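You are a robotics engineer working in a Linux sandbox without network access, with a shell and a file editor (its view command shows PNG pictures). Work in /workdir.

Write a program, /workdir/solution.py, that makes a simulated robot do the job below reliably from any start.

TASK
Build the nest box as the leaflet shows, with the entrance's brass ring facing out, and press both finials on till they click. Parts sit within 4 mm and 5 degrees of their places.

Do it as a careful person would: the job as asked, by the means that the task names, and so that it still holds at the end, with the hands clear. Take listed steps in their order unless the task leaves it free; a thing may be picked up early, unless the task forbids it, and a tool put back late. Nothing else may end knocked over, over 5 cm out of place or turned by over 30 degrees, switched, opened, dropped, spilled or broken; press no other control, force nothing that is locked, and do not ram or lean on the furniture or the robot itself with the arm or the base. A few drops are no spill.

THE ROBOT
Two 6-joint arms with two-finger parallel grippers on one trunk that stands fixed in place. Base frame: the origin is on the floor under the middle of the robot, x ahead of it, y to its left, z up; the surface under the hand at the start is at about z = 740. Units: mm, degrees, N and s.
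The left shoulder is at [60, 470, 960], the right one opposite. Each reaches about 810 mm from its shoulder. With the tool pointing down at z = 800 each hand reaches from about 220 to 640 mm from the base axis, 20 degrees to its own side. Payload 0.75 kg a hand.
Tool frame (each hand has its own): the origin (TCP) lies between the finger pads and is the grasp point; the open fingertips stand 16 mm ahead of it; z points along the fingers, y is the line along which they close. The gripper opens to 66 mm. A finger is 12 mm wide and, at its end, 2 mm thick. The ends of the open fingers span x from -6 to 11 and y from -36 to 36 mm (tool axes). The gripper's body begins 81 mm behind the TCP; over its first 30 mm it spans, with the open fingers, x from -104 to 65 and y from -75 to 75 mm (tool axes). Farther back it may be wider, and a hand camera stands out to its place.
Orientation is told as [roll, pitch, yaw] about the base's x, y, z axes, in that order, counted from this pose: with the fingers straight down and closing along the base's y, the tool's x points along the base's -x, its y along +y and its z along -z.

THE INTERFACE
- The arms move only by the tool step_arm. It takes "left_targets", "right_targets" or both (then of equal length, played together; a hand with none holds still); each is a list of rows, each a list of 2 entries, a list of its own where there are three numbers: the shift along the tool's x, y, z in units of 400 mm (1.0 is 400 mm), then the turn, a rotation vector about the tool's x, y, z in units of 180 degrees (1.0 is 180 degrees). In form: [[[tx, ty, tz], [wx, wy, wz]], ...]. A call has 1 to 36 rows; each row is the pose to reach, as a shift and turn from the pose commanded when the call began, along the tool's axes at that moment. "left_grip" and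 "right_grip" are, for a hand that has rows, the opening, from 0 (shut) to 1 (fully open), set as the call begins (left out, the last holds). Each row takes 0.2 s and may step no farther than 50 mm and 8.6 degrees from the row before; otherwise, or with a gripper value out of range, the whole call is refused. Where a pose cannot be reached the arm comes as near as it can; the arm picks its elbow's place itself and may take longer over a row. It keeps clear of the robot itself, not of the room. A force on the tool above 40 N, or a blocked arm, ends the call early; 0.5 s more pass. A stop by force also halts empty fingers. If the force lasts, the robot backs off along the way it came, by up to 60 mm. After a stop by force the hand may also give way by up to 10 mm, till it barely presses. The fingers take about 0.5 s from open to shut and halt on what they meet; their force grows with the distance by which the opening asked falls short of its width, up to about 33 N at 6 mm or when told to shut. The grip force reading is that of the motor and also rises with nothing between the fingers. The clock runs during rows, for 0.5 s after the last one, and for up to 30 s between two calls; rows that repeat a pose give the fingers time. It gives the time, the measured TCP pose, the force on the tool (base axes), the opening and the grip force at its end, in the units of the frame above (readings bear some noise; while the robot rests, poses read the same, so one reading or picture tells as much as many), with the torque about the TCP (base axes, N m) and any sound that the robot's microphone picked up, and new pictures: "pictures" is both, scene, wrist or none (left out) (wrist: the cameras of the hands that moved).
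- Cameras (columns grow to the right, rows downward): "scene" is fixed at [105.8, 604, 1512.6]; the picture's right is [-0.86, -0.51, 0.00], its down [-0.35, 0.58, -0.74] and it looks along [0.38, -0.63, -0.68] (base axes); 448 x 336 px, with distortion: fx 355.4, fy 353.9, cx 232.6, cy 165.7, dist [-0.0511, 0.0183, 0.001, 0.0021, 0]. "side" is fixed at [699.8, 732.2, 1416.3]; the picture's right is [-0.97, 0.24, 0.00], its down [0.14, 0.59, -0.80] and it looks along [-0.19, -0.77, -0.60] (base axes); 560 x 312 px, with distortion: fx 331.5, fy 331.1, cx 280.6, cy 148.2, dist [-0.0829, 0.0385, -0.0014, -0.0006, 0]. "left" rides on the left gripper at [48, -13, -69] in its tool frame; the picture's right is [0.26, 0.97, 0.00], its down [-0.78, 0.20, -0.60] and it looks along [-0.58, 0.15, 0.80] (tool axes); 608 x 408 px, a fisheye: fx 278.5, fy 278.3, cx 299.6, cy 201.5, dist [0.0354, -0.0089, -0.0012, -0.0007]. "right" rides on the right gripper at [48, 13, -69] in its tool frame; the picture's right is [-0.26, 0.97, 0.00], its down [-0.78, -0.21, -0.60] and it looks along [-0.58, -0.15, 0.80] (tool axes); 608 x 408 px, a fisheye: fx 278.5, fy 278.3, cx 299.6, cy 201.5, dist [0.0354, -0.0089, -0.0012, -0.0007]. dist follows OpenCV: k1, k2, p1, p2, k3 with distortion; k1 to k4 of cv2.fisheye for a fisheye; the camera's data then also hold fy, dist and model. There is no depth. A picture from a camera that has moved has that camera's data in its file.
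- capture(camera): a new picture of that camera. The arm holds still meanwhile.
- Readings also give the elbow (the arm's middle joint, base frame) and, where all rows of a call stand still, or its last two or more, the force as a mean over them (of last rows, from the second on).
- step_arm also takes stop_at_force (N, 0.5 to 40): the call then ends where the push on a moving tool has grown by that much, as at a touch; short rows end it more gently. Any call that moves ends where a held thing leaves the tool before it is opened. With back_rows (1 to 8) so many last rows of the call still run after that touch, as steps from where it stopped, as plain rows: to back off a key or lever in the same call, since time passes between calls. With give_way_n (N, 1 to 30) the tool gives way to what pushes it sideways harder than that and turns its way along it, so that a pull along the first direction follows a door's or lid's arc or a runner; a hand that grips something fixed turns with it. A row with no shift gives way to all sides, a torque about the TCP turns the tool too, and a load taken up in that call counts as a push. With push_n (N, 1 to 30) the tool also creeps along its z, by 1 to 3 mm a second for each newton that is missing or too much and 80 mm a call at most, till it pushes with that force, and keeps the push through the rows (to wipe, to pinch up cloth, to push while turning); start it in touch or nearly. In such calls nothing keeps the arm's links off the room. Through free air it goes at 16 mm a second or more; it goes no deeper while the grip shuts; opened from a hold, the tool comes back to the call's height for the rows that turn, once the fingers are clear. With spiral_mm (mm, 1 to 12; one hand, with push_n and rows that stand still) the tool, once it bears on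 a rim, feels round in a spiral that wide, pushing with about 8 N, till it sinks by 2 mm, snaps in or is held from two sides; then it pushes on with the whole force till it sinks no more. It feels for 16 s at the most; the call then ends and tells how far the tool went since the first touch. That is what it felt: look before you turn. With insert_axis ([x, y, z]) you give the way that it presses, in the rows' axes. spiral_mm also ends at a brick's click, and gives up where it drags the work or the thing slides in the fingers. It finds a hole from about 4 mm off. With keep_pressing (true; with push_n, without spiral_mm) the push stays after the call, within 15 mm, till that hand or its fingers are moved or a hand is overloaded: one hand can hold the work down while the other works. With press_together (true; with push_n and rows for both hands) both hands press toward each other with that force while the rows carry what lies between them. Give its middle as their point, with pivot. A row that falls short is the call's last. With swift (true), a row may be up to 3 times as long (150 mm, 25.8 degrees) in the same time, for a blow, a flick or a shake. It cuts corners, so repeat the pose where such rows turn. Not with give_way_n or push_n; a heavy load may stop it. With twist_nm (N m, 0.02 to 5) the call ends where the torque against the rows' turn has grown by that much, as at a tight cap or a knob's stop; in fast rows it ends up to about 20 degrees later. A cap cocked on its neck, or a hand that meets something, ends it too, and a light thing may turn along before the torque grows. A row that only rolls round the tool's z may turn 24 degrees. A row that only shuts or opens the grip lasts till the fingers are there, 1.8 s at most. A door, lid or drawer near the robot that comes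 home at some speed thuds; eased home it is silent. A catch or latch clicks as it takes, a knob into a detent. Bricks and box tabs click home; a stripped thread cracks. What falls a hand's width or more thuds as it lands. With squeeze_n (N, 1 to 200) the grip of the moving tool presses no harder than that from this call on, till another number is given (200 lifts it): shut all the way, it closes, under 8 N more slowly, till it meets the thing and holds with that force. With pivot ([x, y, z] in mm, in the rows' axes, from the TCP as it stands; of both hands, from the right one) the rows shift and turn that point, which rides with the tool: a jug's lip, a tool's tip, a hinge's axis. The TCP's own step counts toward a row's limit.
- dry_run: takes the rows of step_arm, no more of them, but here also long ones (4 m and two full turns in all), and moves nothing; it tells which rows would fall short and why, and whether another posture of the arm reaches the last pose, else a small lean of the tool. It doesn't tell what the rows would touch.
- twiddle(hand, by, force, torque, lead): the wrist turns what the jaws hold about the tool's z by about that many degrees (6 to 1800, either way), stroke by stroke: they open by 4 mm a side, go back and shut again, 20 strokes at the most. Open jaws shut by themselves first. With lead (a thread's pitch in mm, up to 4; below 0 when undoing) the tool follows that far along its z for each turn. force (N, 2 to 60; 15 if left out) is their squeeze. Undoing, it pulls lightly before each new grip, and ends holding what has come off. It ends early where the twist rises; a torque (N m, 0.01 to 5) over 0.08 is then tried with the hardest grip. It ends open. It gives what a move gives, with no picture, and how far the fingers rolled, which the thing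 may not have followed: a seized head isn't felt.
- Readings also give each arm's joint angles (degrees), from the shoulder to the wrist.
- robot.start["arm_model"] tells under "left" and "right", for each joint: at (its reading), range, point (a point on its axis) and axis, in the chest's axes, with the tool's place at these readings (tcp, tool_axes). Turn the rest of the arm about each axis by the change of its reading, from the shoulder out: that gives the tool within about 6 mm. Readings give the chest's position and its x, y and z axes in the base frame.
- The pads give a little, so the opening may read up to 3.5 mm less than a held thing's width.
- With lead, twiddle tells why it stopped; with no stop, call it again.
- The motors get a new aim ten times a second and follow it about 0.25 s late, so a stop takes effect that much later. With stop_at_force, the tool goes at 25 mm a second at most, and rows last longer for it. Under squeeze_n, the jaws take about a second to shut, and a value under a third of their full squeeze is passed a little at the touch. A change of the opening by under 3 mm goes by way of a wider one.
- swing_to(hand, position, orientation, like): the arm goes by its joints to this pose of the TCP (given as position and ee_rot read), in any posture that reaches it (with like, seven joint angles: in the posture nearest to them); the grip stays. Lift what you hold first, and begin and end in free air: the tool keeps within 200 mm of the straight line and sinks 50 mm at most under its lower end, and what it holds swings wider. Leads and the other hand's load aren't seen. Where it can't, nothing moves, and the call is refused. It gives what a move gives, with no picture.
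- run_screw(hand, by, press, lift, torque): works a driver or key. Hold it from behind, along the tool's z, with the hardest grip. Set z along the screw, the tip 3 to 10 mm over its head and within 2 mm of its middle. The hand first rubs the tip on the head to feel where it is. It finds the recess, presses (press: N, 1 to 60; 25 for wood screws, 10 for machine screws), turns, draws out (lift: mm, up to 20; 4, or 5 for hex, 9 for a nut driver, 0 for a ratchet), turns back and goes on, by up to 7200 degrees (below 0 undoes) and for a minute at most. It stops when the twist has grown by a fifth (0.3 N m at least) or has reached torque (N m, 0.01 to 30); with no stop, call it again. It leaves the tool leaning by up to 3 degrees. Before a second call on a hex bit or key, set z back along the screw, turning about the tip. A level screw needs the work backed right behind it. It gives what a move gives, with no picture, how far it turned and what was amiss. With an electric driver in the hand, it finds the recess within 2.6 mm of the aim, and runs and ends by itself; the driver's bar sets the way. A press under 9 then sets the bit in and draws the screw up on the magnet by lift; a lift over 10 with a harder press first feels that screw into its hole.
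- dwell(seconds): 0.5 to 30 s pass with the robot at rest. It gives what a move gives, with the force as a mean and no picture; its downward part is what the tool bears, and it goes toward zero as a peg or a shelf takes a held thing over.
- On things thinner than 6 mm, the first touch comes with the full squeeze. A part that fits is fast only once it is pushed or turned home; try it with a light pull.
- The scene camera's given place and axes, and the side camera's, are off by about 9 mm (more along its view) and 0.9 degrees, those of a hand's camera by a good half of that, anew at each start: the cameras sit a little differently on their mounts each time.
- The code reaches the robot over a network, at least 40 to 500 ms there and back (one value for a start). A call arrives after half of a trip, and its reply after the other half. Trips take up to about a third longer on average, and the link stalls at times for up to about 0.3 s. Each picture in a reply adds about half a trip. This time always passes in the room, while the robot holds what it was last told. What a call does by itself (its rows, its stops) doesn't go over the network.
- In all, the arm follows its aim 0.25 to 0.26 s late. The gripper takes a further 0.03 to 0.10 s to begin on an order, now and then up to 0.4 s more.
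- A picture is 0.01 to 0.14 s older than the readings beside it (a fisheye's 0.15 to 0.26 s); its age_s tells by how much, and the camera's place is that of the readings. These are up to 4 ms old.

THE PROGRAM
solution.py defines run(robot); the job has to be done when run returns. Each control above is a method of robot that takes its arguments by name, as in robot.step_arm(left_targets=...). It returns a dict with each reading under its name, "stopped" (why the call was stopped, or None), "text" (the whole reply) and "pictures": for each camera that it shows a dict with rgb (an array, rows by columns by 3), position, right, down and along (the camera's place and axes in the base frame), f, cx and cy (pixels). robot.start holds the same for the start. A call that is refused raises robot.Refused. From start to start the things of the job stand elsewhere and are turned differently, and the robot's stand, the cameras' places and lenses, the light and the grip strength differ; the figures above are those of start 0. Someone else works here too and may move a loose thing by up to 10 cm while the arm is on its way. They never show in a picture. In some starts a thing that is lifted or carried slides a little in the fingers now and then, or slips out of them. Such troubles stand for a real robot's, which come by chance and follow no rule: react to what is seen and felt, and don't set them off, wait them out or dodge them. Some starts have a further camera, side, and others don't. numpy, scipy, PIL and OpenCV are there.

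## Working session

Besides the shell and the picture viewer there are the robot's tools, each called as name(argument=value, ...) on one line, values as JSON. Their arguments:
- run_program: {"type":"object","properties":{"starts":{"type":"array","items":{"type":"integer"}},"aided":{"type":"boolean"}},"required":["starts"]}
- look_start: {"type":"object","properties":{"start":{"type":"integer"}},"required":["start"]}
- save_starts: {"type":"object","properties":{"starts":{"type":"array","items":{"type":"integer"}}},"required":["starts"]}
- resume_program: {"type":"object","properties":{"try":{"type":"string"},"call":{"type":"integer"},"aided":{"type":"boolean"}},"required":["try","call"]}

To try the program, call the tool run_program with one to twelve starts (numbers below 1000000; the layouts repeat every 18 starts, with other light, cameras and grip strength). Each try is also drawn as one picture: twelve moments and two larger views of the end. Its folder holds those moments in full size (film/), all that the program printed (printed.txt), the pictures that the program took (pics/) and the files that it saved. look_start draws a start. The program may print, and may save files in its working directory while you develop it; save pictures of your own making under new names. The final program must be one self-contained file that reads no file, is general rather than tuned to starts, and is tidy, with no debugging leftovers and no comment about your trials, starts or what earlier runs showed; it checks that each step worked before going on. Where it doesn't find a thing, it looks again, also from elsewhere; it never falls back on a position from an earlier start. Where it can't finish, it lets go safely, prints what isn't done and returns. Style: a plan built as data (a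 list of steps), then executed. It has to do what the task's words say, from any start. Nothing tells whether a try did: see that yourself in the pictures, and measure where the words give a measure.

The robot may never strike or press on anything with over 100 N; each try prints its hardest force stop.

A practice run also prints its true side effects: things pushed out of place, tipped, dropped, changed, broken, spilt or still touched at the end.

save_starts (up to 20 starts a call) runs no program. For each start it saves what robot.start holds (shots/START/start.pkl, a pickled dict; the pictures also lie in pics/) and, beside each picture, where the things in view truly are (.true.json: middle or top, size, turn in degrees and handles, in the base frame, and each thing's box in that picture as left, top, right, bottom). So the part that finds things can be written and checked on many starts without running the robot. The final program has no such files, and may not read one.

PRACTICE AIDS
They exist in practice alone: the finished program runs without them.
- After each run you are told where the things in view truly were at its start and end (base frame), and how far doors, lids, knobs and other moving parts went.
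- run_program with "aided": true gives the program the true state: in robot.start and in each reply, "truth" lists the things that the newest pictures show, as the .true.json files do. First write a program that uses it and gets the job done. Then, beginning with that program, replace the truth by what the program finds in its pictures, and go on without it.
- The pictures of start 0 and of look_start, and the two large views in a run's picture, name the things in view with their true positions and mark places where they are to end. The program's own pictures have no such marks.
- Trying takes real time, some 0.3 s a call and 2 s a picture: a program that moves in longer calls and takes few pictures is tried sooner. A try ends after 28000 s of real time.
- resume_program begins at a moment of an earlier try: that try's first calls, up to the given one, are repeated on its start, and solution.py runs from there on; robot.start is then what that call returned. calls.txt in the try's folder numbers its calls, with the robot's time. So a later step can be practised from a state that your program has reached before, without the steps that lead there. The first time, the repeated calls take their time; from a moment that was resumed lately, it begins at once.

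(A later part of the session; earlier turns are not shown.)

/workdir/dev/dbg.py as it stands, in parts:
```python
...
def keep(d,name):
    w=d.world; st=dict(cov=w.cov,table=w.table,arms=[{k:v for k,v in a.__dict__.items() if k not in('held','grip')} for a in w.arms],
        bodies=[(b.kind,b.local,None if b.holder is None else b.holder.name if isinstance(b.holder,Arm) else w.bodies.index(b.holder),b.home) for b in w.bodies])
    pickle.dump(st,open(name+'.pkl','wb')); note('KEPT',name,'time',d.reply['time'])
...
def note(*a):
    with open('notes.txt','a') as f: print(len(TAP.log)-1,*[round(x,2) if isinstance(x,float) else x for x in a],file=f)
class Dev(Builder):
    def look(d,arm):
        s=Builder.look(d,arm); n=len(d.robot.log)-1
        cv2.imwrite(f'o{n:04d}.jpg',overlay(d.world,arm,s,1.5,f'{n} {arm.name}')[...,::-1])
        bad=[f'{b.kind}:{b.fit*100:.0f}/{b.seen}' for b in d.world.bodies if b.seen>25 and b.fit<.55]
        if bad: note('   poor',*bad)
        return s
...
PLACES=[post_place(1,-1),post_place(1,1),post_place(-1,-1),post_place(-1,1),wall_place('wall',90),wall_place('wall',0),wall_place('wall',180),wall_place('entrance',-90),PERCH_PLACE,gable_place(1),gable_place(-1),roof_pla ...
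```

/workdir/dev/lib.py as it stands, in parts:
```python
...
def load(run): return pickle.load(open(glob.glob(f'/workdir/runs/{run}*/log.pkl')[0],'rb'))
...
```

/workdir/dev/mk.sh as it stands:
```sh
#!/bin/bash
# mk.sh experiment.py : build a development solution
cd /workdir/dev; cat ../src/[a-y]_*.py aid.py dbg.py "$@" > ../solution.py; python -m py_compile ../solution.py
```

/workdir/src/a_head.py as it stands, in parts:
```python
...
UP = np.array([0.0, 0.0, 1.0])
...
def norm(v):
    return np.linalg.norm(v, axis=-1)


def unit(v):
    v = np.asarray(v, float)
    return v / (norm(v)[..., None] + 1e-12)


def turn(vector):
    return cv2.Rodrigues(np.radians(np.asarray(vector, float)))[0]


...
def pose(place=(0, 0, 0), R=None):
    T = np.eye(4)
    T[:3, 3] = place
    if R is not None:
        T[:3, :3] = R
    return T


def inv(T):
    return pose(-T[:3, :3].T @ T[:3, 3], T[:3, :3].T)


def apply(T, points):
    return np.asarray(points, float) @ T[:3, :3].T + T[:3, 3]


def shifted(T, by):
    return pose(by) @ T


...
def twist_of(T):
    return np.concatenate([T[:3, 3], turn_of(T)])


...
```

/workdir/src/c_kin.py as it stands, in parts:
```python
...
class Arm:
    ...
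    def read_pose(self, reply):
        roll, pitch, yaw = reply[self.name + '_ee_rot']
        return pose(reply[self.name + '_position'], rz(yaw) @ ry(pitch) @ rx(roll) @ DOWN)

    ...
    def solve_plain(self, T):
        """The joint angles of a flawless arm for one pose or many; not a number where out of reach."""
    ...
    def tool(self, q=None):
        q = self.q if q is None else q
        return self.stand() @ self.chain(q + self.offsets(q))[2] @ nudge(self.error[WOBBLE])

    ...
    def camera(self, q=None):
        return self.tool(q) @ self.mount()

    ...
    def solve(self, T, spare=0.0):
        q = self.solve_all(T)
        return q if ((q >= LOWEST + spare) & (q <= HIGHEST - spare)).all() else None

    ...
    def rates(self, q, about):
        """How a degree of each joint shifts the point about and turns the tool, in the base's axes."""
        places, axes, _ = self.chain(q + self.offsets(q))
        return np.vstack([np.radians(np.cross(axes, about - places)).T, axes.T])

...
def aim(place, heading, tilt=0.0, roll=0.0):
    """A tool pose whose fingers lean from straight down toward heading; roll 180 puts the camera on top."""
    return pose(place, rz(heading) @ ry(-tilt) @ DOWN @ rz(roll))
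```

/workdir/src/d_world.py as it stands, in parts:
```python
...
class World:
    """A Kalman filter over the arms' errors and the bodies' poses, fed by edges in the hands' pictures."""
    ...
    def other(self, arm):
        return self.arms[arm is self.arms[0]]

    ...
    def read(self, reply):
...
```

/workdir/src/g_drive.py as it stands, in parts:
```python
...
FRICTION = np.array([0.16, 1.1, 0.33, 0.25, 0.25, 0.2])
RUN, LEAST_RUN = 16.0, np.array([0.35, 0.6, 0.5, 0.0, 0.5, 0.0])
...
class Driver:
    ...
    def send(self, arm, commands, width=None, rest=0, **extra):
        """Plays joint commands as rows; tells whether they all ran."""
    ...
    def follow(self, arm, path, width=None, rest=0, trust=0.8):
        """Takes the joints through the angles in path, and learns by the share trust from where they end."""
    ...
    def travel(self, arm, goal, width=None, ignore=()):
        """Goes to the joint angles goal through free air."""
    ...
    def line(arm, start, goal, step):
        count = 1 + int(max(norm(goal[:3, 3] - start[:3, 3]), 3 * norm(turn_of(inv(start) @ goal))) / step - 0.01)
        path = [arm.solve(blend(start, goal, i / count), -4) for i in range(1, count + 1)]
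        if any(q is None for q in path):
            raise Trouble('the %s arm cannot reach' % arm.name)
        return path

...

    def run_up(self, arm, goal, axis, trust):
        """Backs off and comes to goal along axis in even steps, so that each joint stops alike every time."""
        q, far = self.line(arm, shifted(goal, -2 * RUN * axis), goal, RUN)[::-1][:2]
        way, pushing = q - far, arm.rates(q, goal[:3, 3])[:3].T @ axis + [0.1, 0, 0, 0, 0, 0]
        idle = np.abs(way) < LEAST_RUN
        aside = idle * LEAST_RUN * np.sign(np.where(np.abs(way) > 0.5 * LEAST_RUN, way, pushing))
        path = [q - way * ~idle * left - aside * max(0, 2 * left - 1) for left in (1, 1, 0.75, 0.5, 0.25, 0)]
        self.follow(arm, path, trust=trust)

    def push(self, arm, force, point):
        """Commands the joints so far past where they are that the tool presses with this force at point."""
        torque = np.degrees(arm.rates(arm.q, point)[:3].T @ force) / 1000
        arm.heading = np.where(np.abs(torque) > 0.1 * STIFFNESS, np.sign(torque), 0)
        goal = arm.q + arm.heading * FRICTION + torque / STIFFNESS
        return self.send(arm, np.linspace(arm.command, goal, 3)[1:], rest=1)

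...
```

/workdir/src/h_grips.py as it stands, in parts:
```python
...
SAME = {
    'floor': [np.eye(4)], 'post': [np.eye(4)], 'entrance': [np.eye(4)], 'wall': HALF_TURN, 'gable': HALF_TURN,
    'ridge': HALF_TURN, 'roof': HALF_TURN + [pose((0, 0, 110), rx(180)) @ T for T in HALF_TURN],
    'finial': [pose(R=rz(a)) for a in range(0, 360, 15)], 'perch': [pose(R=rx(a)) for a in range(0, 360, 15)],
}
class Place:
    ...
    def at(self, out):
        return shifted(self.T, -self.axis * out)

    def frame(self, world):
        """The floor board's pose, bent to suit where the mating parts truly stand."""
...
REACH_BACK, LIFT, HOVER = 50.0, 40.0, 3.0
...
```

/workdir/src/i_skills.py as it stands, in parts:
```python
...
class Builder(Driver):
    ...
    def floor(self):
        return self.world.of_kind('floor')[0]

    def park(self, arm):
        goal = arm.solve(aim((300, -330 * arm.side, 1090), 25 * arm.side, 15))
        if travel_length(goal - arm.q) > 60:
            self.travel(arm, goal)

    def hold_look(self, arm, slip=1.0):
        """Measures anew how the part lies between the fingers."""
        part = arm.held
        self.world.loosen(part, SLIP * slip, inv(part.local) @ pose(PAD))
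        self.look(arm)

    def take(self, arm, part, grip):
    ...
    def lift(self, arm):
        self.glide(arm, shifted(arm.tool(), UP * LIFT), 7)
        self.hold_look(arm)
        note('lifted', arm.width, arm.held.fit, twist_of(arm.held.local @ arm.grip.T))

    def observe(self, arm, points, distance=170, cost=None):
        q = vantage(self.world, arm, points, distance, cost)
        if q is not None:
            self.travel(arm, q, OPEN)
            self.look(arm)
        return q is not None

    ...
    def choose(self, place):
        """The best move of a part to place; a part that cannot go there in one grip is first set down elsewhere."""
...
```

```bash
cd /workdir/dev; python - <<'E'
from lib import *
L=load('012'); a=World(L[0][2]).arms[0]
for i in list(range(1,24))+list(range(56,62)):
    r=L[i][2]; a.read(r)
    print(i,np.array(r['left_joint angles']),a.q,np.array(r['left_position']),r['left_ee_rot'],r['left_force'])
print(L[5][2]['text'])
E
```

```text
1 [ 45.1  13.3   0.   80.3   6.6  63.9 -16.5] [ 45.1   13.23  80.49   6.67  63.77 -16.5 ] [ 400.3   99.  1035.5] [-0.2, -23.4, -59.8] [-7.2, 8.0, -2.6]
2 [ 45.1  15.7   0.   80.3   6.9  63.4 -17. ] [ 45.14  15.59  80.51   6.9   63.31 -16.89] [ 402.5   95.4 1015.2] [-0.8, -21.6, -59.9] [-5.1, 5.2, 1.1]
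3 [ 45.1  15.8   0.   80.3   6.9  63.4 -17. ] [ 45.16  15.68  80.54   6.86  63.28 -16.87] [ 402.5   95.3 1014.2] [-0.8, -21.5, -59.9] [-5.9, 6.8, 0.3]
4 [ 45.1  15.9   0.   80.3   6.9  63.4 -17. ] [ 45.16  15.69  80.56   6.86  63.26 -16.87] [ 402.5   95.3 1014.1] [-0.8, -21.5, -59.9] [-3.4, 2.8, 2.4]
5 [ 45.1  16.    0.   80.3   6.9  63.4 -17. ] [ 45.15  15.81  80.54   6.95  63.28 -16.93] [ 402.5   95.1 1013.1] [-0.9, -21.4, -59.9] [-3.0, 4.4, 2.4]
6 [ 45.2  16.    0.   80.3   6.9  63.2 -17. ] [ 45.18  15.86  80.57   6.87  63.07 -16.88] [ 402.9   94.7 1012.7] [-0.8, -21.5, -59.9] [-1.7, 1.5, 4.2]
7 [ 45.2  16.3   0.   80.3   6.9  63.4 -16.9] [ 45.19  16.21  80.45   6.93  63.37 -16.91] [ 402.5   94.6 1010. ] [-1.0, -21.0, -59.9] [-9.9, 11.0, -4.5]
8 [ 45.2  16.5   0.   80.3   6.9  63.7 -16.9] [ 45.15  16.4   80.34   6.93  63.71 -16.95] [ 402.4   95.2 1008.6] [-1.1, -20.6, -59.9] [-9.9, 10.9, -3.0]
9 [ 45.2  16.5   0.   80.3   6.9  63.5 -16.9] [ 45.19  16.46  80.34   6.84  63.53 -16.88] [ 402.8   94.7 1008.3] [-1.0, -20.7, -59.9] [-4.6, 4.7, 1.9]
10 [ 45.2  16.6   0.   80.3   6.9  63.2 -16.9] [ 45.19  16.5   80.39   6.91  63.14 -16.83] [ 403.5   93.8 1008.1] [-1.0, -21.0, -59.8] [2.9, -1.3, 6.4]
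11 [ 45.2  17.    0.   80.3   6.8  63.3 -16.9] [ 45.22  16.98  80.42   6.84  63.23 -16.82] [ 403.4   93.8 1003.5] [-1.1, -20.4, -59.8] [-4.9, 4.6, 0.2]
12 [ 45.2  17.5   0.   80.3   6.8  63.5 -16.9] [ 45.22  17.4   80.45   6.89  63.41 -16.88] [403.   94.  999.4] [-1.3, -19.8, -59.8] [-7.1, 6.4, 0.1]
13 [ 45.2  16.8   0.   80.3   6.7  63.6 -16.9] [ 45.17  16.73  80.41   6.74  63.58 -16.89] [ 403.    95.2 1005.4] [-1.0, -20.3, -59.9] [12.9, -9.5, 0.2]
14 [ 45.2  16.7   0.   80.3   6.7  63.6 -16.9] [ 45.19  16.62  80.49   6.65  63.47 -16.83] [ 403.    95.3 1005.9] [-0.9, -20.4, -59.9] [7.2, -6.4, -1.5]
15 [ 45.2  16.7   0.   80.3   6.7  63.6 -16.9] [ 45.22  16.6   80.46   6.64  63.52 -16.79] [ 402.8   95.2 1006.2] [-0.9, -20.4, -59.9] [5.8, -4.9, -2.3]
16 [ 45.2  16.7   0.   80.3   6.7  63.6 -16.9] [ 45.21  16.53  80.53   6.68  63.42 -16.82] [ 402.8   95.2 1006.5] [-0.9, -20.5, -59.9] [6.4, -3.6, -4.8]
17 [ 45.2  16.7   0.   80.3   6.7  63.6 -16.9] [ 45.21  16.53  80.47   6.71  63.49 -16.92] [ 402.7   95.1 1006.8] [-0.9, -20.5, -60.0] [2.1, -0.8, -6.4]
18 [ 45.2  16.7   0.   80.3   6.7  63.7 -16.9] [ 45.21  16.5   80.47   6.71  63.53 -16.91] [ 402.6   95.2 1007.1] [-0.9, -20.5, -60.0] [1.4, -0.3, -7.2]
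19 [ 45.2  16.5   0.   80.2   6.7  63.5 -16.9] [ 45.23  16.36  80.42   6.68  63.4  -16.86] [ 402.9   94.8 1008.8] [-0.8, -20.8, -60.0] [11.7, -12.6, 1.3]
20 [ 45.2  16.4   0.   80.3   6.7  63.5 -16.9] [ 45.23  16.24  80.5    6.71  63.34 -16.88] [ 402.7   94.9 1009.4] [-0.8, -20.9, -60.0] [7.9, -8.5, -2.4]
21 [ 45.2  16.1   0.   80.3   6.7  63.5 -16.9] [ 45.21  15.97  80.44   6.69  63.36 -16.85] [ 402.8   95.1 1012.2] [-0.7, -21.2, -60.0] [12.5, -12.3, 1.2]
22 [ 45.2  15.8   0.   80.3   6.7  63.5 -16.9] [ 45.24  15.68  80.41   6.65  63.36 -16.77] [ 402.6   95.1 1014.9] [-0.6, -21.5, -60.0] [9.7, -8.1, -0.6]
23 [ 45.2  15.4   0.   80.3   6.7  63.5 -16.9] [ 45.22  15.31  80.39   6.66  63.44 -16.86] [ 402.3   95.6 1018.2] [-0.5, -21.8, -60.1] [4.9, -5.4, -5.1]
56 [ 47.6  14.5   0.   80.4   6.5  63.5 -16.9] [ 47.59  14.36  80.59   6.61  63.35 -16.89] [ 385.7   83.  1025.4] [-0.2, -22.6, -62.6] [-0.9, 1.3, -4.4]
57 [ 47.   14.5   0.   80.4   6.8  63.5 -17. ] [ 47.05  14.36  80.55   6.76  63.33 -16.99] [ 389.1   85.6 1025.8] [-0.3, -22.7, -62.1] [1.5, -3.2, -0.5]
58 [ 47.   14.5   0.   80.4   6.8  63.5 -17. ] [ 47.03  14.35  80.53   6.77  63.35 -17.  ] [ 389.2   85.7 1025.9] [-0.3, -22.7, -62.1] [1.3, -2.2, -1.7]
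59 [ 47.   14.5   0.   80.4   6.8  63.5 -17. ] [ 47.03  14.35  80.51   6.77  63.37 -17.  ] [ 389.2   85.7 1026. ] [-0.3, -22.7, -62.1] [1.9, -3.4, -1.2]
60 [ 46.8  14.5   0.   80.4   6.9  63.5 -17.3] [ 46.84  14.37  80.49   6.85  63.4  -17.21] [ 390.3   86.6 1026. ] [-0.3, -22.7, -62.1] [6.8, -9.3, 2.5]
61 [ 46.8  14.5   0.   80.4   6.9  63.3 -17.2] [ 46.8   14.32  80.57   6.89  63.17 -17.18] [ 390.8   86.5 1026.2] [-0.3, -22.9, -62.0] [6.9, -9.1, 3.5]
time: 6.6
left_position: [402.5, 95.1, 1013.1]
left_ee_rot: [-0.9, -21.4, -59.9]
left_force: [-3.0, 4.4, 2.4]
left_wrist_torque: [0.22, 0.31, -0.06]
left_gripper_width: 65.8
left_finger_force: 0.1
left_joint angles: [45.1, 16.0, 0.0, 80.3, 6.9, 63.4, -17.0]
left_elbow: [158.5, 371.0, 1231.9]
right_position: [280.9, -72.5, 1087.5]
right_ee_rot: [-0.6, 0.3, 0.1]
right_force: [-3.2, -5.6, -3.5]
right_wrist_torque: [0.22, -0.06, 0.03]
right_gripper_width: 65.9
right_finger_force: 0.1
right_joint angles: [60.9, 21.5, 0.0, 55.0, 0.0, 104.2, 60.8]
right_elbow: [140.7, -323.6, 1219.5]
left joints allow a turn about the tool's z of: [150.0, -190.0]
chest position: [0.0, 0.2, 960.1]
chest axes: [[1.0, 0.0, 0.0], [0.0, 1.0, 0.0], [0.0, 0.0, 1.0]]
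```

```bash
cd /workdir/dev; python - <<'E'
from lib import *
L=load('012'); a=World(L[0][2]).arms[0]; cmd=a.read_pose(L[0][2]); D=[]
for i in range(1,len(L)):
    n,kw,r=L[i]; t,v=kw['left_targets'][-1]; cmd=cmd@pose(np.array(t)*400,turn(np.array(v)*180))
    q=np.array(r['left_joint angles'])[[0,1,3,4,5,6]]; qc=a.solve_plain(cmd)
    J=a.rates(q,a.read_pose(r)[:3,3])
    tf=np.degrees(J[:3].T@np.array(r['left_force']))/1000; tm=J[3:].T@np.array(r['left_wrist_torque'])
    D.append(np.r_[qc-q,tf,tm])
    if i<24: print(i,qc-q,tf,tm)
D=np.array(D)
for j in range(6):
    A=np.c_[D[:,6+j],D[:,12+j],np.ones(len(D))]; c=np.linalg.lstsq(A,D[:,j],rcond=None)[0]
    print(j,c,'resid',np.std(D[:,j]-A@c).round(2),'of',np.std(D[:,j]).round(2))
E
```

```text
1 [ 0.08  0.41  0.04  0.39 -0.54 -0.44] [-0.05  0.5   3.15 -0.17  2.18 -0.  ] [ 0.02  0.36  0.36 -0.02  0.36  0.01]
2 [ 0.08  0.71  0.04  0.09 -0.04  0.06] [ 0.13 -0.96  1.18 -0.    1.29 -0.  ] [0.01 0.15 0.15 0.01 0.15 0.01]
3 [ 0.08  0.66  0.04  0.09 -0.04  0.06] [-0.12 -0.64  1.85 -0.12  1.66 -0.  ] [-0.02 -0.1  -0.1   0.06 -0.1   0.03]
4 [ 0.08  0.61  0.04  0.09 -0.04  0.06] [ 0.31 -1.45  0.07  0.12  0.66 -0.  ] [-0.03  0.13  0.13  0.04  0.13  0.05]
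5 [ 0.08  0.56  0.04  0.09 -0.04  0.06] [-0.38 -1.5   0.26 -0.13  0.81 -0.  ] [0.06 0.37 0.37 0.06 0.38 0.01]
6 [-0.02  0.66  0.04  0.09  0.16  0.06] [ 0.12 -2.25 -1.05  0.11  0.14  0.  ] [ 0.07  0.34  0.34  0.02  0.35 -0.02]
7 [-0.02  0.46  0.04  0.09 -0.04 -0.04] [-0.05  1.55  4.91 -0.26  3.07 -0.  ] [ 0.   -0.29 -0.29  0.1  -0.29  0.  ]
8 [-0.02  0.36  0.04  0.09 -0.34 -0.04] [-0.02  0.81  4.36 -0.22  2.95  0.  ] [ 0.03 -0.06 -0.06  0.06 -0.06 -0.01]
9 [-0.02  0.56  0.04  0.09 -0.14 -0.04] [ 0.12 -1.28  0.77  0.02  1.11  0.  ] [0.03 0.32 0.32 0.02 0.32 0.01]
10 [-0.02  0.66  0.04  0.09  0.16 -0.04] [-0.64 -3.11 -3.   -0.06 -1.   -0.  ] [ 0.02  0.38  0.38 -0.03  0.38  0.01]
11 [-0.02  0.66  0.04  0.19  0.06 -0.04] [ 0.26 -0.39  1.44  0.03  1.26 -0.  ] [ 0.   -0.04 -0.04  0.02 -0.03  0.  ]
12 [-0.02  0.56  0.04  0.19 -0.14 -0.04] [ 0.47 -0.43  2.15  0.07  1.8  -0.  ] [-0.02 -0.1  -0.1   0.03 -0.1   0.02]
13 [-0.02 -1.44  0.04  0.29 -0.24 -0.04] [-1.58  0.62 -3.63 -0.39 -3.02 -0.  ] [ 0.09  0.3   0.3   0.07  0.31 -0.02]
14 [-0.02 -1.39  0.04  0.29 -0.24 -0.04] [-0.5   1.2  -1.61 -0.11 -1.72 -0.  ] [ 0.06  0.2   0.2   0.07  0.21 -0.01]
15 [-0.02 -1.44  0.04  0.29 -0.24 -0.04] [-0.49  1.52 -0.86 -0.15 -1.28 -0.  ] [0.   0.14 0.14 0.04 0.14 0.03]
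16 [-0.02 -1.49  0.04  0.29 -0.24 -0.04] [-1.16  2.76  0.17 -0.44 -1.04 -0.  ] [0.02 0.08 0.08 0.08 0.09 0.02]
17 [-0.02 -1.59  0.04  0.29 -0.24 -0.04] [-0.51  3.34  1.87 -0.29  0.02 -0.  ] [-0.05 -0.33 -0.33  0.11 -0.33  0.05]
18 [-0.02 -1.69  0.04  0.29 -0.34 -0.04] [-0.42  3.71  2.35 -0.29  0.24 -0.  ] [-0.01 -0.33 -0.33  0.09 -0.33  0.  ]
19 [-0.02 -1.59  0.14  0.29 -0.14 -0.04] [-0.07  0.18 -4.29  0.17 -3.31  0.  ] [ 0.03  0.37  0.37 -0.11  0.37 -0.03]
20 [-0.02 -1.69  0.04  0.29 -0.14 -0.04] [-0.05  1.79 -1.69  0.05 -2.01  0.  ] [ 0.   -0.15 -0.15 -0.06 -0.15 -0.04]
21 [-0.02 -1.59  0.04  0.29 -0.14 -0.04] [-0.47  0.31 -4.29  0.03 -3.36  0.  ] [ 0.06  0.3   0.3  -0.08  0.3  -0.05]
22 [-0.02 -1.69  0.04  0.29 -0.14 -0.04] [-0.86  1.   -2.51 -0.19 -2.32  0.  ] [ 0.02  0.2   0.2  -0.04  0.2  -0.01]
23 [-0.02 -1.69  0.04  0.29 -0.14 -0.04] [ 0.01  3.01  0.32 -0.03 -1.    0.  ] [-0.01 -0.19 -0.19 -0.05 -0.19 -0.03]
0 [-0.02  0.12 -0.04] resid 0.07 of 0.07
1 [-0.27 -0.82 -0.41] resid 0.43 of 0.52
2 [-0.03 -0.14 -0.05] resid 0.12 of 0.14
3 [-0.47 -0.61  0.17] resid 0.14 of 0.16
4 [-0.05 -0.17 -0.09] resid 0.15 of 0.17
5 [ 0.95 -0.98  0.01] resid 0.16 of 0.17
```

```bash
cd /workdir/dev; python - <<'E'
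from lib import *
L=load('012'); a=World(L[0][2]).arms[0]; cmd=a.read_pose(L[0][2]); D=[]
np.set_printoptions(formatter={'float':lambda x:'%5.2f'%x})
for i in range(1,len(L)):
    n,kw,r=L[i]; t,v=kw['left_targets'][-1]; cmd=cmd@pose(np.array(t)*400,turn(np.array(v)*180))
    q=np.array(r['left_joint angles'])[[0,1,3,4,5,6]]; qc=a.solve_plain(cmd)
    J=a.rates(q,a.read_pose(r)[:3,3])
    tf=np.degrees(J[:3].T@np.array(r['left_force']))/1000; tm=J[3:].T@np.array(r['left_wrist_torque'])
    if 24<=i<46 or 68<=i<90 or 90<=i<101: print(i,qc-q,'%5.2f %5.2f %5.2f'%(tf[1]-tf[4],tf[2]-tf[4],tf[4]),tm[[4,5]])
E
```

```text
24 [-0.02 -1.29  0.10  0.39 -0.04 -0.04]  3.95 -0.16 -2.65 [-0.28  0.02]
25 [-0.02 -1.29  0.15  0.39 -0.04 -0.04]  3.38 -0.83 -3.06 [-0.00 -0.00]
26 [-0.02 -1.19  0.20  0.39 -0.04 -0.04]  2.85 -0.72 -2.61 [ 0.19  0.03]
27 [-0.02 -1.19  0.25  0.19 -0.14 -0.04]  2.68  0.47 -1.14 [-0.33 -0.00]
28 [-0.02 -1.19  0.35  0.19 -0.14 -0.04]  2.44  0.35 -1.11 [-0.29 -0.02]
29 [-0.02 -1.19  0.35  0.19 -0.14 -0.04]  2.14 -2.01 -3.58 [ 0.34 -0.01]
30 [-0.02 -1.19  0.25  0.19 -0.04 -0.04]  2.48 -1.75 -3.50 [ 0.36  0.02]
31 [-0.02 -1.19  0.45  0.19 -0.04 -0.04]  2.68  0.02 -1.63 [-0.34  0.01]
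32 [-0.02 -1.09  0.25  0.29  0.06 -0.04]  2.14 -1.93 -3.51 [ 0.34  0.01]
33 [-0.02 -1.09  0.25  0.29  0.06 -0.04]  2.11 -1.80 -3.31 [ 0.31  0.01]
34 [-0.02 -1.09  0.55  0.29 -0.14 -0.04]  2.48 -1.39 -3.08 [-0.30 -0.07]
35 [-0.02 -1.09 -0.21  0.39 -0.14 -0.04]  1.87  2.24  1.33 [-0.19  0.04]
36 [-0.02 -1.09 -0.06  0.49 -0.24 -0.04]  2.27  2.71  1.62 [-0.31  0.02]
37 [-0.12 -1.09 -0.11  0.49 -0.24 -0.04]  2.12  2.41  1.38 [-0.30  0.02]
38 [-0.12 -0.99 -0.06  0.49 -0.24 -0.04]  2.12  2.05  0.97 [-0.29  0.00]
39 [-0.12 -0.99 -0.16  0.19  0.06 -0.04]  2.04  0.08 -1.18 [ 0.38 -0.01]
40 [-0.12 -0.99 -0.26  0.19  0.06 -0.04]  1.59 -0.01 -0.99 [ 0.32 -0.00]
41 [-0.12 -0.99 -0.36  0.09  0.06  0.06]  1.54  0.42 -0.46 [ 0.06 -0.04]
42 [-0.02 -0.99 -0.46  0.09 -0.04  0.06]  1.91  2.45  1.58 [-0.34 -0.02]
43 [-0.02 -0.99 -0.26  0.09 -0.14  0.06]  2.03  2.43  1.49 [-0.23 -0.01]
44 [-0.02 -0.99 -0.46  0.39 -0.14  0.06]  1.87  1.93  1.01 [ 0.12  0.02]
45 [-0.02 -0.99 -0.36  0.09 -0.24  0.06]  2.05  2.69  1.79 [-0.32 -0.02]
68 [-0.02 -0.69 -0.06 -0.01 -0.04  0.16]  1.82  0.70 -0.33 [-0.26  0.04]
69 [-0.02 -0.69 -0.06 -0.01  0.01  0.16]  1.80  0.54 -0.51 [-0.16  0.04]
70 [-0.02 -0.69 -0.06 -0.01  0.06  0.16]  1.69  0.48 -0.51 [-0.15  0.06]
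71 [-0.02 -0.69 -0.06 -0.01  0.11  0.16]  1.48  0.19 -0.70 [-0.11  0.03]
72 [-0.02 -0.59 -0.16 -0.01  0.21  0.16]  2.56 -0.68 -2.41 [ 0.01  0.04]
73 [-0.02 -0.59 -0.16  0.09  0.21  0.16]  1.71  1.10  0.18 [-0.33  0.08]
74 [-0.02 -0.59 -0.16  0.09  0.31  0.16]  1.65 -1.10 -2.32 [ 0.16  0.02]
75 [-0.02 -0.59 -0.16 -0.01  0.21  0.16]  1.51  0.91  0.08 [-0.34 -0.04]
76 [-0.02 -0.59 -0.16 -0.01  0.41  0.16]  1.93 -1.27 -2.68 [-0.01 -0.03]
77 [-0.02 -0.59 -0.16  0.19  0.01  0.06]  1.56  1.45  0.66 [-0.33 -0.01]
78 [-0.02 -0.59 -0.16  0.19  0.01  0.06]  1.27  1.35  0.71 [-0.30 -0.08]
79 [-0.02 -0.59 -0.06  0.09 -0.69  0.06]  0.51  1.14  0.98 [ 0.35  0.03]
80 [-0.02 -0.59  0.04  0.09 -0.64  0.06] -0.19  0.43  0.61 [ 0.35  0.01]
81 [-0.02 -0.59  0.04  0.09 -0.69  0.06]  0.03  0.64  0.71 [ 0.36 -0.01]
82 [-0.02 -0.59  0.04  0.09  0.06  0.06]  1.15 -1.80 -2.79 [ 0.35 -0.02]
83 [-0.02 -0.59 -0.06  0.09  0.06  0.06]  0.30 -1.32 -1.69 [ 0.24 -0.02]
84 [-0.02 -0.49 -0.06  0.09 -0.04  0.06]  0.82 -0.85 -1.50 [ 0.26 -0.01]
85 [-0.02 -0.49 -0.06  0.09 -0.14  0.06]  0.83  0.75  0.32 [-0.08  0.01]
86 [-0.02 -0.49 -0.06  0.09 -0.34  0.06]  0.54  1.92  1.85 [-0.26  0.07]
87 [-0.02 -0.49  0.04 -0.11 -0.34  0.16]  0.15  0.09  0.01 [ 0.30  0.01]
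88 [-0.02 -0.49  0.04  0.19 -0.34  0.16]  0.44 -0.07 -0.36 [ 0.36 -0.02]
89 [-0.02 -0.49 -0.06  0.09  0.06  0.16]  1.18 -0.98 -1.87 [ 0.10  0.03]
90 [-0.02 -0.49 -0.06  0.09 -0.14  0.46]  0.62 -0.30 -0.73 [ 0.34 -0.09]
91 [-0.02 -0.49 -0.06  0.09  0.06  0.41]  1.55 -0.56 -1.59 [ 0.27 -0.05]
92 [-0.02 -0.49 -0.06  0.09  0.06  0.46]  0.33 -0.98 -1.33 [ 0.21 -0.08]
93 [-0.02 -0.49 -0.06  0.09 -0.04  0.11]  0.85  1.42  1.09 [-0.36 -0.01]
94 [-0.02 -0.49 -0.06  0.09 -0.04  0.21]  0.59  0.33 -0.01 [-0.16 -0.02]
95 [-0.02 -0.49 -0.06  0.09 -0.14  0.31]  0.81  0.27 -0.20 [-0.16 -0.02]
96 [-0.02 -0.49 -0.06  0.09 -0.14  0.41]  0.94  0.36 -0.18 [-0.18 -0.03]
97 [-0.02 -0.49 -0.06  0.09 -0.24  0.21]  1.41  1.86  1.27 [-0.31 -0.01]
98 [-0.02 -0.49 -0.06  0.09 -0.34  0.41]  1.12  1.49  1.01 [-0.32 -0.02]
99 [-0.02 -0.49 -0.06  0.19  0.16  0.41]  0.70 -1.96 -2.69 [ 0.33 -0.06]
100 [-0.02 -0.49 -0.16  0.19 -0.04  0.41]  0.75  1.53  1.28 [-0.35 -0.03]
```

```bash
cd /workdir/dev; cat > e8.py <<'E'
def experiment(d):
    np.set_printoptions(precision=2)
    k=int(os.getcwd().split('start')[-1]); w=d.world; rnd=np.random.default_rng(k)
    a,T={0:(0,aim((421,35,1025),-90,24)),1:(0,aim((421,35,1025),-90,48)),2:(0,aim((365,91,1025),0,24)),3:(1,aim((421,-21,1000),30,36))}[k]
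    a=w.arms[a]; d.park(w.other(a)); q=a.solve(T); note('q',q)
    d.travel(a,q)
    P=T[:3,3]-[0,0,127]; loc=apply(inv(T),P); out=unit([*(P-a.shoulder)[:2],0]); B=np.array([out,np.cross(UP,out),UP])
    rate=a.rates(q,P)[:3]; note('rates',(B@rate).round(1).tolist())
    j2=np.eye(6)[1]/norm(rate[:,1]); cart=(q-a.solve(shifted(T,UP*16)))/16; note('cart16',cart*16)
    def style(name,q):
        if name=='old': return d.run_up(a,a.tool(q),-UP,0)
        way,lefts,lead={'j2_4':(j2,(16,16,12,8,4,0),0),'j2_8':(j2,(24,24,16,8,0),0),'j2_2':(j2,(12,12,10,8,6,4,2,0),0),'cart8':(cart,(24,24,16,8,0),1),'cart4':(cart,(16,16,12,8,4,0),1)}[name]
        s=np.sign(way)*(np.abs(way)>.01)*FRICTION
        d.send(a,[q-way*l+(s if i>1 else -s) for i,l in enumerate(lefts)])
    for name in ('old','j2_4','j2_8','j2_2','cart4','cart8'):
        R=[]
        for i in range(15):
            G=shifted(T,rnd.normal(size=3)*[.7,.7,3]); style(name,a.solve(G))
            R.append(np.r_[B@(apply(a.tool(),loc)-apply(G,loc)),a.q-a.solve(G)])
        R=np.array(R[1:]); note(name,'sd',R.std(0)[:3],R.std(0)[3:],'mean',R.mean(0)[:3])
E
./mk.sh e8.py
```

```text
(no output)
```

run_program(starts=[0,1,2,3])

```text
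start 0: the program crashed; ended at 177 s after 92 calls; force stops 0; side effects: none; picture: runs/013_start0/film.png
truly, at the start (base frame, mm): mortised floor board middle [560.0, 15.0, 749.0], turned -86.0 degrees; grooved post middle [427.0, 165.0, 828.0], turned -90.0 degrees; grooved post middle [493.0, 165.0, 828.0], turned 90.0 degrees; grooved post middle [558.0, 165.0, 828.0], turned 0.0 degrees; grooved post middle [622.0, 165.0, 828.0], turned -90.0 degrees; entrance wall middle [510.0, 255.0, 817.0], turned 0.0 degrees; plain wall middle [510.0, 305.0, 817.0], turned 0.0 degrees; plain wall middle [510.0, 355.0, 817.0], turned 0.0 degrees; plain wall middle [510.0, 405.0, 817.0], turned 0.0 degrees; walnut perch middle [410.0, -64.0, 746.0], turned -82.0 degrees; pine gable middle [545.0, -169.0, 791.0], turned -86.0 degrees; pine gable middle [624.0, -224.0, 791.0], turned -83.0 degrees; teal roof board middle [540.0, -335.0, 803.0], turned -3.0 degrees; teal roof board middle [540.0, -385.0, 803.0], turned -3.0 degrees; white ridge bar middle [405.0, -160.0, 751.0], turned -171.0 degrees; red finial middle [677.0, -300.0, 756.0], turned -51.0 degrees
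truly, at the end (base frame, mm): mortised floor board middle [560.0, 15.0, 749.0], turned -86.0 degrees; grooved post middle [427.0, 165.0, 828.0], turned -90.0 degrees; grooved post middle [493.0, 165.0, 828.0], turned 90.0 degrees; grooved post middle [558.0, 165.0, 828.0], turned 0.0 degrees; grooved post middle [622.0, 165.0, 828.0], turned -90.0 degrees; entrance wall middle [510.0, 255.0, 817.0], turned 0.0 degrees; plain wall middle [510.0, 305.0, 817.0], turned 0.0 degrees; plain wall middle [510.0, 355.0, 817.0], turned 0.0 degrees; plain wall middle [510.0, 405.0, 817.0], turned 0.0 degrees; walnut perch middle [410.0, -64.0, 746.0], turned -82.0 degrees; pine gable middle [545.0, -169.0, 791.0], turned -86.0 degrees; pine gable middle [624.0, -224.0, 791.0], turned -83.0 degrees; teal roof board middle [540.0, -335.0, 803.0], turned -3.0 degrees; teal roof board middle [540.0, -385.0, 803.0], turned -3.0 degrees; white ridge bar middle [405.0, -160.0, 751.0], turned -171.0 degrees; red finial middle [677.0, -300.0, 756.0], turned -51.0 degrees
Traceback (most recent call last):
  File "solution.py", line 1536, in run
    keep(d,'last'); pickle.dump(TAP.log,open('log.pkl','wb')); print('real',round(time.time()-t0),'cpu',round(time.process_time()))
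    ~~~~^^^^^^^^^^
  File "solution.py", line 1503, in keep
    w=d.world; st=dict(cov=w.cov,table=w.table,arms=[{k:v for k,v in a.__dict__.items() if k not in('held','grip')} for a in w.arms],
                                       ^^^^^^^
AttributeError: 'World' object has no attribute 'table'

start 1: the program crashed; ended at 184 s after 92 calls; force stops 0; side effects: none; picture: runs/013_start1/film.png
truly, at the start (base frame, mm): mortised floor board middle [530.0, 131.0, 749.0], turned -89.0 degrees; grooved post middle [327.0, 265.0, 828.0], turned -90.0 degrees; grooved post middle [393.0, 265.0, 828.0], turned 90.0 degrees; grooved post middle [458.0, 265.0, 828.0], turned 0.0 degrees; grooved post middle [522.0, 265.0, 828.0], turned -90.0 degrees; entrance wall middle [410.0, 355.0, 817.0], turned 0.0 degrees; plain wall middle [410.0, 405.0, 817.0], turned 0.0 degrees; plain wall middle [410.0, 455.0, 817.0], turned 0.0 degrees; plain wall middle [410.0, 505.0, 817.0], turned 0.0 degrees; walnut perch middle [296.0, -31.0, 746.0], turned -122.0 degrees; pine gable middle [471.0, -113.0, 791.0], turned -89.0 degrees; pine gable middle [564.0, -104.0, 791.0], turned -66.0 degrees; teal roof board middle [440.0, -235.0, 803.0], turned -3.0 degrees; teal roof board middle [440.0, -285.0, 803.0], turned -3.0 degrees; white ridge bar middle [361.0, 106.0, 751.0], turned 98.0 degrees; red finial middle [290.0, 27.0, 756.0], turned 86.0 degrees
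truly, at the end (base frame, mm): mortised floor board middle [530.0, 131.0, 749.0], turned -89.0 degrees; grooved post middle [327.0, 265.0, 828.0], turned -90.0 degrees; grooved post middle [393.0, 265.0, 828.0], turned 90.0 degrees; grooved post middle [458.0, 265.0, 828.0], turned 0.0 degrees; grooved post middle [522.0, 265.0, 828.0], turned -90.0 degrees; entrance wall middle [410.0, 355.0, 817.0], turned 0.0 degrees; plain wall middle [410.0, 405.0, 817.0], turned 0.0 degrees; plain wall middle [410.0, 455.0, 817.0], turned 0.0 degrees; plain wall middle [410.0, 505.0, 817.0], turned 0.0 degrees; walnut perch middle [296.0, -31.0, 746.0], turned -122.0 degrees; pine gable middle [471.0, -113.0, 791.0], turned -89.0 degrees; pine gable middle [564.0, -104.0, 791.0], turned -66.0 degrees; teal roof board middle [440.0, -235.0, 803.0], turned -3.0 degrees; teal roof board middle [440.0, -285.0, 803.0], turned -3.0 degrees; white ridge bar middle [361.0, 106.0, 751.0], turned 98.0 degrees; red finial middle [290.0, 27.0, 756.0], turned 86.0 degrees
Traceback (most recent call last):
  File "solution.py", line 1536, in run
    keep(d,'last'); pickle.dump(TAP.log,open('log.pkl','wb')); print('real',round(time.time()-t0),'cpu',round(time.process_time()))
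    ~~~~^^^^^^^^^^
  File "solution.py", line 1503, in keep
    w=d.world; st=dict(cov=w.cov,table=w.table,arms=[{k:v for k,v in a.__dict__.items() if k not in('held','grip')} for a in w.arms],
                                       ^^^^^^^
AttributeError: 'World' object has no attribute 'table'

start 2: the program crashed; ended at 177 s after 92 calls; force stops 0; side effects: none; picture: runs/013_start2/film.png
truly, at the start (base frame, mm): mortised floor board middle [558.0, 54.0, 749.0], turned -104.0 degrees; grooved post middle [377.0, 215.0, 828.0], turned -90.0 degrees; grooved post middle [443.0, 215.0, 828.0], turned 90.0 degrees; grooved post middle [508.0, 215.0, 828.0], turned 0.0 degrees; grooved post middle [572.0, 215.0, 828.0], turned -90.0 degrees; entrance wall middle [460.0, 305.0, 817.0], turned 0.0 degrees; plain wall middle [460.0, 355.0, 817.0], turned 0.0 degrees; plain wall middle [460.0, 405.0, 817.0], turned 0.0 degrees; plain wall middle [460.0, 455.0, 817.0], turned 0.0 degrees; walnut perch middle [407.0, -40.0, 746.0], turned -83.0 degrees; pine gable middle [486.0, -157.0, 791.0], turned -83.0 degrees; pine gable middle [541.0, -165.0, 791.0], turned -91.0 degrees; teal roof board middle [490.0, -285.0, 803.0], turned -3.0 degrees; teal roof board middle [490.0, -335.0, 803.0], turned -3.0 degrees; white ridge bar middle [321.0, -171.0, 751.0], turned -99.0 degrees; red finial middle [642.0, -120.0, 756.0], turned 50.0 degrees
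truly, at the end (base frame, mm): mortised floor board middle [558.0, 54.0, 749.0], turned -104.0 degrees; grooved post middle [377.0, 215.0, 828.0], turned -90.0 degrees; grooved post middle [443.0, 215.0, 828.0], turned 90.0 degrees; grooved post middle [508.0, 215.0, 828.0], turned 0.0 degrees; grooved post middle [572.0, 215.0, 828.0], turned -90.0 degrees; entrance wall middle [460.0, 305.0, 817.0], turned 0.0 degrees; plain wall middle [460.0, 355.0, 817.0], turned 0.0 degrees; plain wall middle [460.0, 405.0, 817.0], turned 0.0 degrees; plain wall middle [460.0, 455.0, 817.0], turned 0.0 degrees; walnut perch middle [407.0, -40.0, 746.0], turned -83.0 degrees; pine gable middle [486.0, -157.0, 791.0], turned -83.0 degrees; pine gable middle [541.0, -165.0, 791.0], turned -91.0 degrees; teal roof board middle [490.0, -285.0, 803.0], turned -3.0 degrees; teal roof board middle [490.0, -335.0, 803.0], turned -3.0 degrees; white ridge bar middle [321.0, -171.0, 751.0], turned -99.0 degrees; red finial middle [642.0, -120.0, 756.0], turned 50.0 degrees
Traceback (most recent call last):
  File "solution.py", line 1536, in run
    keep(d,'last'); pickle.dump(TAP.log,open('log.pkl','wb')); print('real',round(time.time()-t0),'cpu',round(time.process_time()))
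    ~~~~^^^^^^^^^^
  File "solution.py", line 1503, in keep
    w=d.world; st=dict(cov=w.cov,table=w.table,arms=[{k:v for k,v in a.__dict__.items() if k not in('held','grip')} for a in w.arms],
                                       ^^^^^^^
AttributeError: 'World' object has no attribute 'table'

start 3: the program crashed; ended at 178 s after 92 calls; force stops 0; side effects: none; picture: runs/013_start3/film.png
truly, at the start (base frame, mm): mortised floor board middle [564.0, 160.0, 749.0], turned -7.0 degrees; grooved post middle [377.0, 315.0, 828.0], turned -90.0 degrees; grooved post middle [443.0, 315.0, 828.0], turned 90.0 degrees; grooved post middle [508.0, 315.0, 828.0], turned 0.0 degrees; grooved post middle [572.0, 315.0, 828.0], turned -90.0 degrees; entrance wall middle [460.0, 405.0, 817.0], turned 0.0 degrees; plain wall middle [460.0, 455.0, 817.0], turned 0.0 degrees; plain wall middle [460.0, 505.0, 817.0], turned 0.0 degrees; plain wall middle [460.0, 555.0, 817.0], turned 0.0 degrees; walnut perch middle [338.0, 176.0, 746.0], turned -114.0 degrees; pine gable middle [447.0, -18.0, 791.0], turned -94.0 degrees; pine gable middle [587.0, -74.0, 791.0], turned -115.0 degrees; teal roof board middle [490.0, -185.0, 803.0], turned -3.0 degrees; teal roof board middle [490.0, -235.0, 803.0], turned -3.0 degrees; white ridge bar middle [359.0, -59.0, 751.0], turned -89.0 degrees; red finial middle [399.0, 127.0, 756.0], turned 102.0 degrees
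truly, at the end (base frame, mm): mortised floor board middle [564.0, 160.0, 749.0], turned -7.0 degrees; grooved post middle [377.0, 315.0, 828.0], turned -90.0 degrees; grooved post middle [443.0, 315.0, 828.0], turned 90.0 degrees; grooved post middle [508.0, 315.0, 828.0], turned 0.0 degrees; grooved post middle [572.0, 315.0, 828.0], turned -90.0 degrees; entrance wall middle [460.0, 405.0, 817.0], turned 0.0 degrees; plain wall middle [460.0, 455.0, 817.0], turned 0.0 degrees; plain wall middle [460.0, 505.0, 817.0], turned 0.0 degrees; plain wall middle [460.0, 555.0, 817.0], turned 0.0 degrees; walnut perch middle [338.0, 176.0, 746.0], turned -114.0 degrees; pine gable middle [447.0, -18.0, 791.0], turned -94.0 degrees; pine gable middle [587.0, -74.0, 791.0], turned -115.0 degrees; teal roof board middle [490.0, -185.0, 803.0], turned -3.0 degrees; teal roof board middle [490.0, -235.0, 803.0], turned -3.0 degrees; white ridge bar middle [359.0, -59.0, 751.0], turned -89.0 degrees; red finial middle [399.0, 127.0, 756.0], turned 102.0 degrees
Traceback (most recent call last):
  File "solution.py", line 1536, in run
    keep(d,'last'); pickle.dump(TAP.log,open('log.pkl','wb')); print('real',round(time.time()-t0),'cpu',round(time.process_time()))
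    ~~~~^^^^^^^^^^
  File "solution.py", line 1503, in keep
    w=d.world; st=dict(cov=w.cov,table=w.table,arms=[{k:v for k,v in a.__dict__.items() if k not in('held','grip')} for a in w.arms],
                                       ^^^^^^^
AttributeError: 'World' object has no attribute 'table'
```

```bash
cd /workdir/runs; for d in 013*; do cat $d/notes.txt | cut -c1-150; done
```

```text
1 q [ 44.42  31.06  54.83  17.32  77.38 -46.89]
2 rates [[-0.0, -1.1, -5.0, 0.5, -5.4, -0.6], [-9.9, -0.1, -0.5, -5.4, -0.7, -0.7], [0.0, -9.8, -6.2, 1.0, -1.0, -0.0]]
2 cart16 [ 0.   -0.46  3.85  0.2  -3.24 -1.02]
17 old sd [0.52 0.97 1.51] [0.06 0.17 0.24 0.19 0.17 0.15] mean [-0.36 -0.75 -2.1 ]
32 j2_4 sd [0.74 0.67 1.55] [0.06 0.18 0.26 0.11 0.16 0.14] mean [-0.88  0.19 -0.66]
47 j2_8 sd [0.52 0.63 1.42] [0.06 0.19 0.18 0.09 0.15 0.16] mean [-0.85  0.66 -0.74]
62 j2_2 sd [0.51 0.76 1.27] [0.06 0.13 0.16 0.06 0.12 0.11] mean [-0.52  0.31 -1.68]
77 cart4 sd [0.68 0.97 1.24] [0.06 0.13 0.34 0.19 0.23 0.17] mean [-0.67 -0.44 -2.23]
92 cart8 sd [0.65 0.84 0.88] [0.07 0.14 0.33 0.13 0.23 0.17] mean [-0.92 -0.7  -3.13]
1 q [ 38.44  21.67  79.47  45.74  54.37 -71.  ]
2 rates [[-0.0, -1.1, -5.4, 1.2, -4.1, -1.1], [-9.9, -0.2, -1.1, -4.0, -2.7, -1.3], [0.0, -9.7, -6.7, 2.0, -0.8, 0.0]]
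2 cart16 [ 0.    0.55  2.24  1.37 -1.97 -2.4 ]
17 old sd [0.47 0.43 0.59] [0.1  0.08 0.17 0.26 0.16 0.32] mean [ 0.59 -1.34  0.49]
32 j2_4 sd [1.22 0.61 1.79] [0.07 0.11 0.3  0.1  0.18 0.15] mean [0.12 0.05 0.21]
47 j2_8 sd [1.5  0.55 1.94] [0.05 0.16 0.35 0.09 0.19 0.18] mean [ 0.3  -0.79  0.12]
62 j2_2 sd [0.92 0.77 1.14] [0.04 0.1  0.15 0.19 0.09 0.22] mean [ 0.07 -0.38  0.01]
77 cart4 sd [0.55 0.73 0.55] [0.08 0.11 0.27 0.24 0.2  0.31] mean [ 1.23 -0.44  0.99]
92 cart8 sd [0.88 0.81 0.63] [0.05 0.15 0.28 0.21 0.17 0.26] mean [ 0.72 -0.16  1.4 ]
1 q [ 59.45  16.15  78.43 -21.39  73.8   63.37]
2 rates [[0.0, -1.1, -5.8, -0.9, -5.4, 0.7], [-8.5, 0.2, 0.8, -5.3, 1.2, -0.6], [0.0, -8.4, -5.9, -1.2, -0.6, 0.0]]
2 cart16 [ 0.    0.18  2.8  -0.29 -2.78  1.12]
17 old sd [0.62 0.82 0.52] [0.09 0.14 0.24 0.15 0.2  0.18] mean [ 1.24  0.62 -1.43]
32 j2_4 sd [1.12 0.53 1.21] [0.06 0.14 0.24 0.06 0.14 0.1 ] mean [ 0.49  1.24 -1.53]
47 j2_8 sd [1.02 0.58 1.55] [0.08 0.17 0.22 0.07 0.08 0.11] mean [ 0.1   1.05 -2.28]
62 j2_2 sd [0.78 0.57 1.24] [0.07 0.14 0.21 0.09 0.13 0.12] mean [ 1.04  0.71 -1.65]
77 cart4 sd [0.59 0.59 0.56] [0.07 0.1  0.14 0.17 0.16 0.21] mean [ 1.3   1.19 -1.72]
92 cart8 sd [0.67 0.98 0.99] [0.09 0.18 0.31 0.15 0.27 0.21] mean [ 1.18  1.16 -1.88]
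1 q [ 56.4   23.1   76.64 -20.25  49.02  35.48]
2 rates [[-0.0, -1.5, -5.9, -0.6, -4.9, 0.5], [10.1, -0.1, -0.5, 4.6, -1.4, 1.2], [0.0, -10.0, -7.0, -0.9, -1.7, -0.0]]
2 cart16 [ 0.    0.48  2.33 -0.79 -2.64  1.24]
17 old sd [0.58 0.47 0.6 ] [0.06 0.08 0.18 0.11 0.15 0.14] mean [0.8  0.9  2.15]
32 j2_4 sd [0.71 0.84 0.96] [0.07 0.09 0.11 0.15 0.11 0.18] mean [0.31 0.63 1.33]
47 j2_8 sd [1.01 0.9  1.43] [0.09 0.11 0.15 0.22 0.1  0.26] mean [0.53 0.6  1.25]
62 j2_2 sd [0.65 0.85 0.86] [0.06 0.07 0.1  0.14 0.09 0.18] mean [0.78 0.35 1.65]
77 cart4 sd [0.62 0.8  0.59] [0.08 0.12 0.31 0.25 0.33 0.29] mean [ 1.39 -0.26  2.05]
92 cart8 sd [0.63 0.82 0.56] [0.07 0.12 0.19 0.19 0.21 0.28] mean [ 1.55 -0.65  2.49]
```

```bash
cd /workdir/dev; sed -i 's/table=w.table,/table=getattr(w,"table",None),/' dbg.py; python - <<'E'
s=open('../src/g_drive.py').read()
a=s.index("    def run_up("); b=s.index("    def push(")
s=s[:a]+'''    def run_up(self, arm, goal, axis, trust, point=None, past=0.0):
        """Backs off and comes along axis to goal, or so far past it, in even steps, so that each joint stops alike
        every time. Joints that would hardly move are set early and then kept still."""
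        q = self.line(arm, goal, goal, 1)[0]
        rates = arm.rates(q, goal[:3, 3] if point is None else point) * np.repeat([1, 3], 3)[:, None]
        wanted = np.append(RUN * axis, np.zeros(3))
        way = np.linalg.lstsq(rates, wanted, rcond=0.01)[0]
        idle = np.abs(way) < LEAST_RUN
        aside = idle * LEAST_RUN * np.sign(rates.T @ wanted + [20, 0, 0, 0, 0, 0])
        way = np.linalg.lstsq(rates * ~idle, wanted, rcond=0.01)[0]
        lefts = np.concatenate([[RUN], np.linspace(RUN, 0, 5), -np.arange(3, past + 4, 3.5)][:2 + (past > 0)])
        lefts = (lefts - (past - max(0.0, -lefts[-1]))) / RUN
        path = [q - way * left - aside * max(0, 1 - max(0, i - 1) / 2) for i, left in enumerate(lefts)]
        self.follow(arm, path, trust=trust)

'''+s[b:]
s=s.replace('''        lefts = np.concatenate([[RUN], np.linspace(RUN, 0, 5), -np.arange(3, past + 4, 3.5)][:2 + (past > 0)])
        lefts = (lefts - (past - max(0.0, -lefts[-1]))) / RUN
''','''        first = RUN - min(past, 0.0)
        lefts = np.append(first, np.linspace(first, -past, 1 + round((first + past) / 4))) / RUN
''')
open('../src/g_drive.py','w').write(s)
E
cat > e9.py <<'E'
def experiment(d):
    world=w=d.world; np.set_printoptions(precision=1)
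    place=PLACES[int(RESUME[1][1:])]
    price,part,arm,grip,way=d.choose(place); same=SAME[place.kind][way]; other=w.other(arm)
    note('FIT',price,arm.name,(part.pose()@grip.T)[:3,2],grip.T[:3,3])
    d.take(arm,part,grip); d.lift(arm)
    goal=lambda out: place.frame(world)@place.at(out)@same@inv(part.local)
    state=lambda: twist_of(inv(place.frame(world)@place.T)@part.pose()@inv(same))
    axis=d.floor.pose()[:3,:3]@place.axis; mouth=apply(d.floor.pose(),place.mouth)
    d.travel(arm,arm.solve(goal(place.depth+HOVER+RUN),-2)); d.hold_look(arm)
    d.observe(other,mouth-axis*8,cost=lambda v:60*abs(v@axis-.65))
    note('view',other.camera()[:3,3]-mouth.mean(0),'q',arm.q)
    for t in (.9,.5): d.run_up(arm,goal(place.depth),axis,t,mouth.mean(0),-5)
    keep(d,'h'+RESUME[1][1:])
    for off in [(0,0),(0,0),(0,0),(0,1),(0,-1),(1.5,0),(-1.5,0),(0,0),(0,2),(0,-2),(3,0),(-3,0),(0,0),(0,1),(0,-1),(0,0)]:
        d.run_up(arm,goal(place.depth),axis,.35,mouth.mean(0),-5); s0=state(); d.look(other); s1=state()
        by=(place.frame(world)@place.T)[:3,:2]@off
        d.run_up(arm,shifted(goal(place.depth),by),axis,0,mouth.mean(0),6); s2=state()
        ok=s2[2]<place.depth-3
        if ok: d.look(other)
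        note(off,'hover',s0[:3],'seen',s1,'tap',s2[:3],'IN' if ok else '--',state()[[0,1,5]] if ok else '')
E
echo "RESUME=('011_start0','k4')" > r.py; ./mk.sh r.py e9.py
```

```text
(no output)
```

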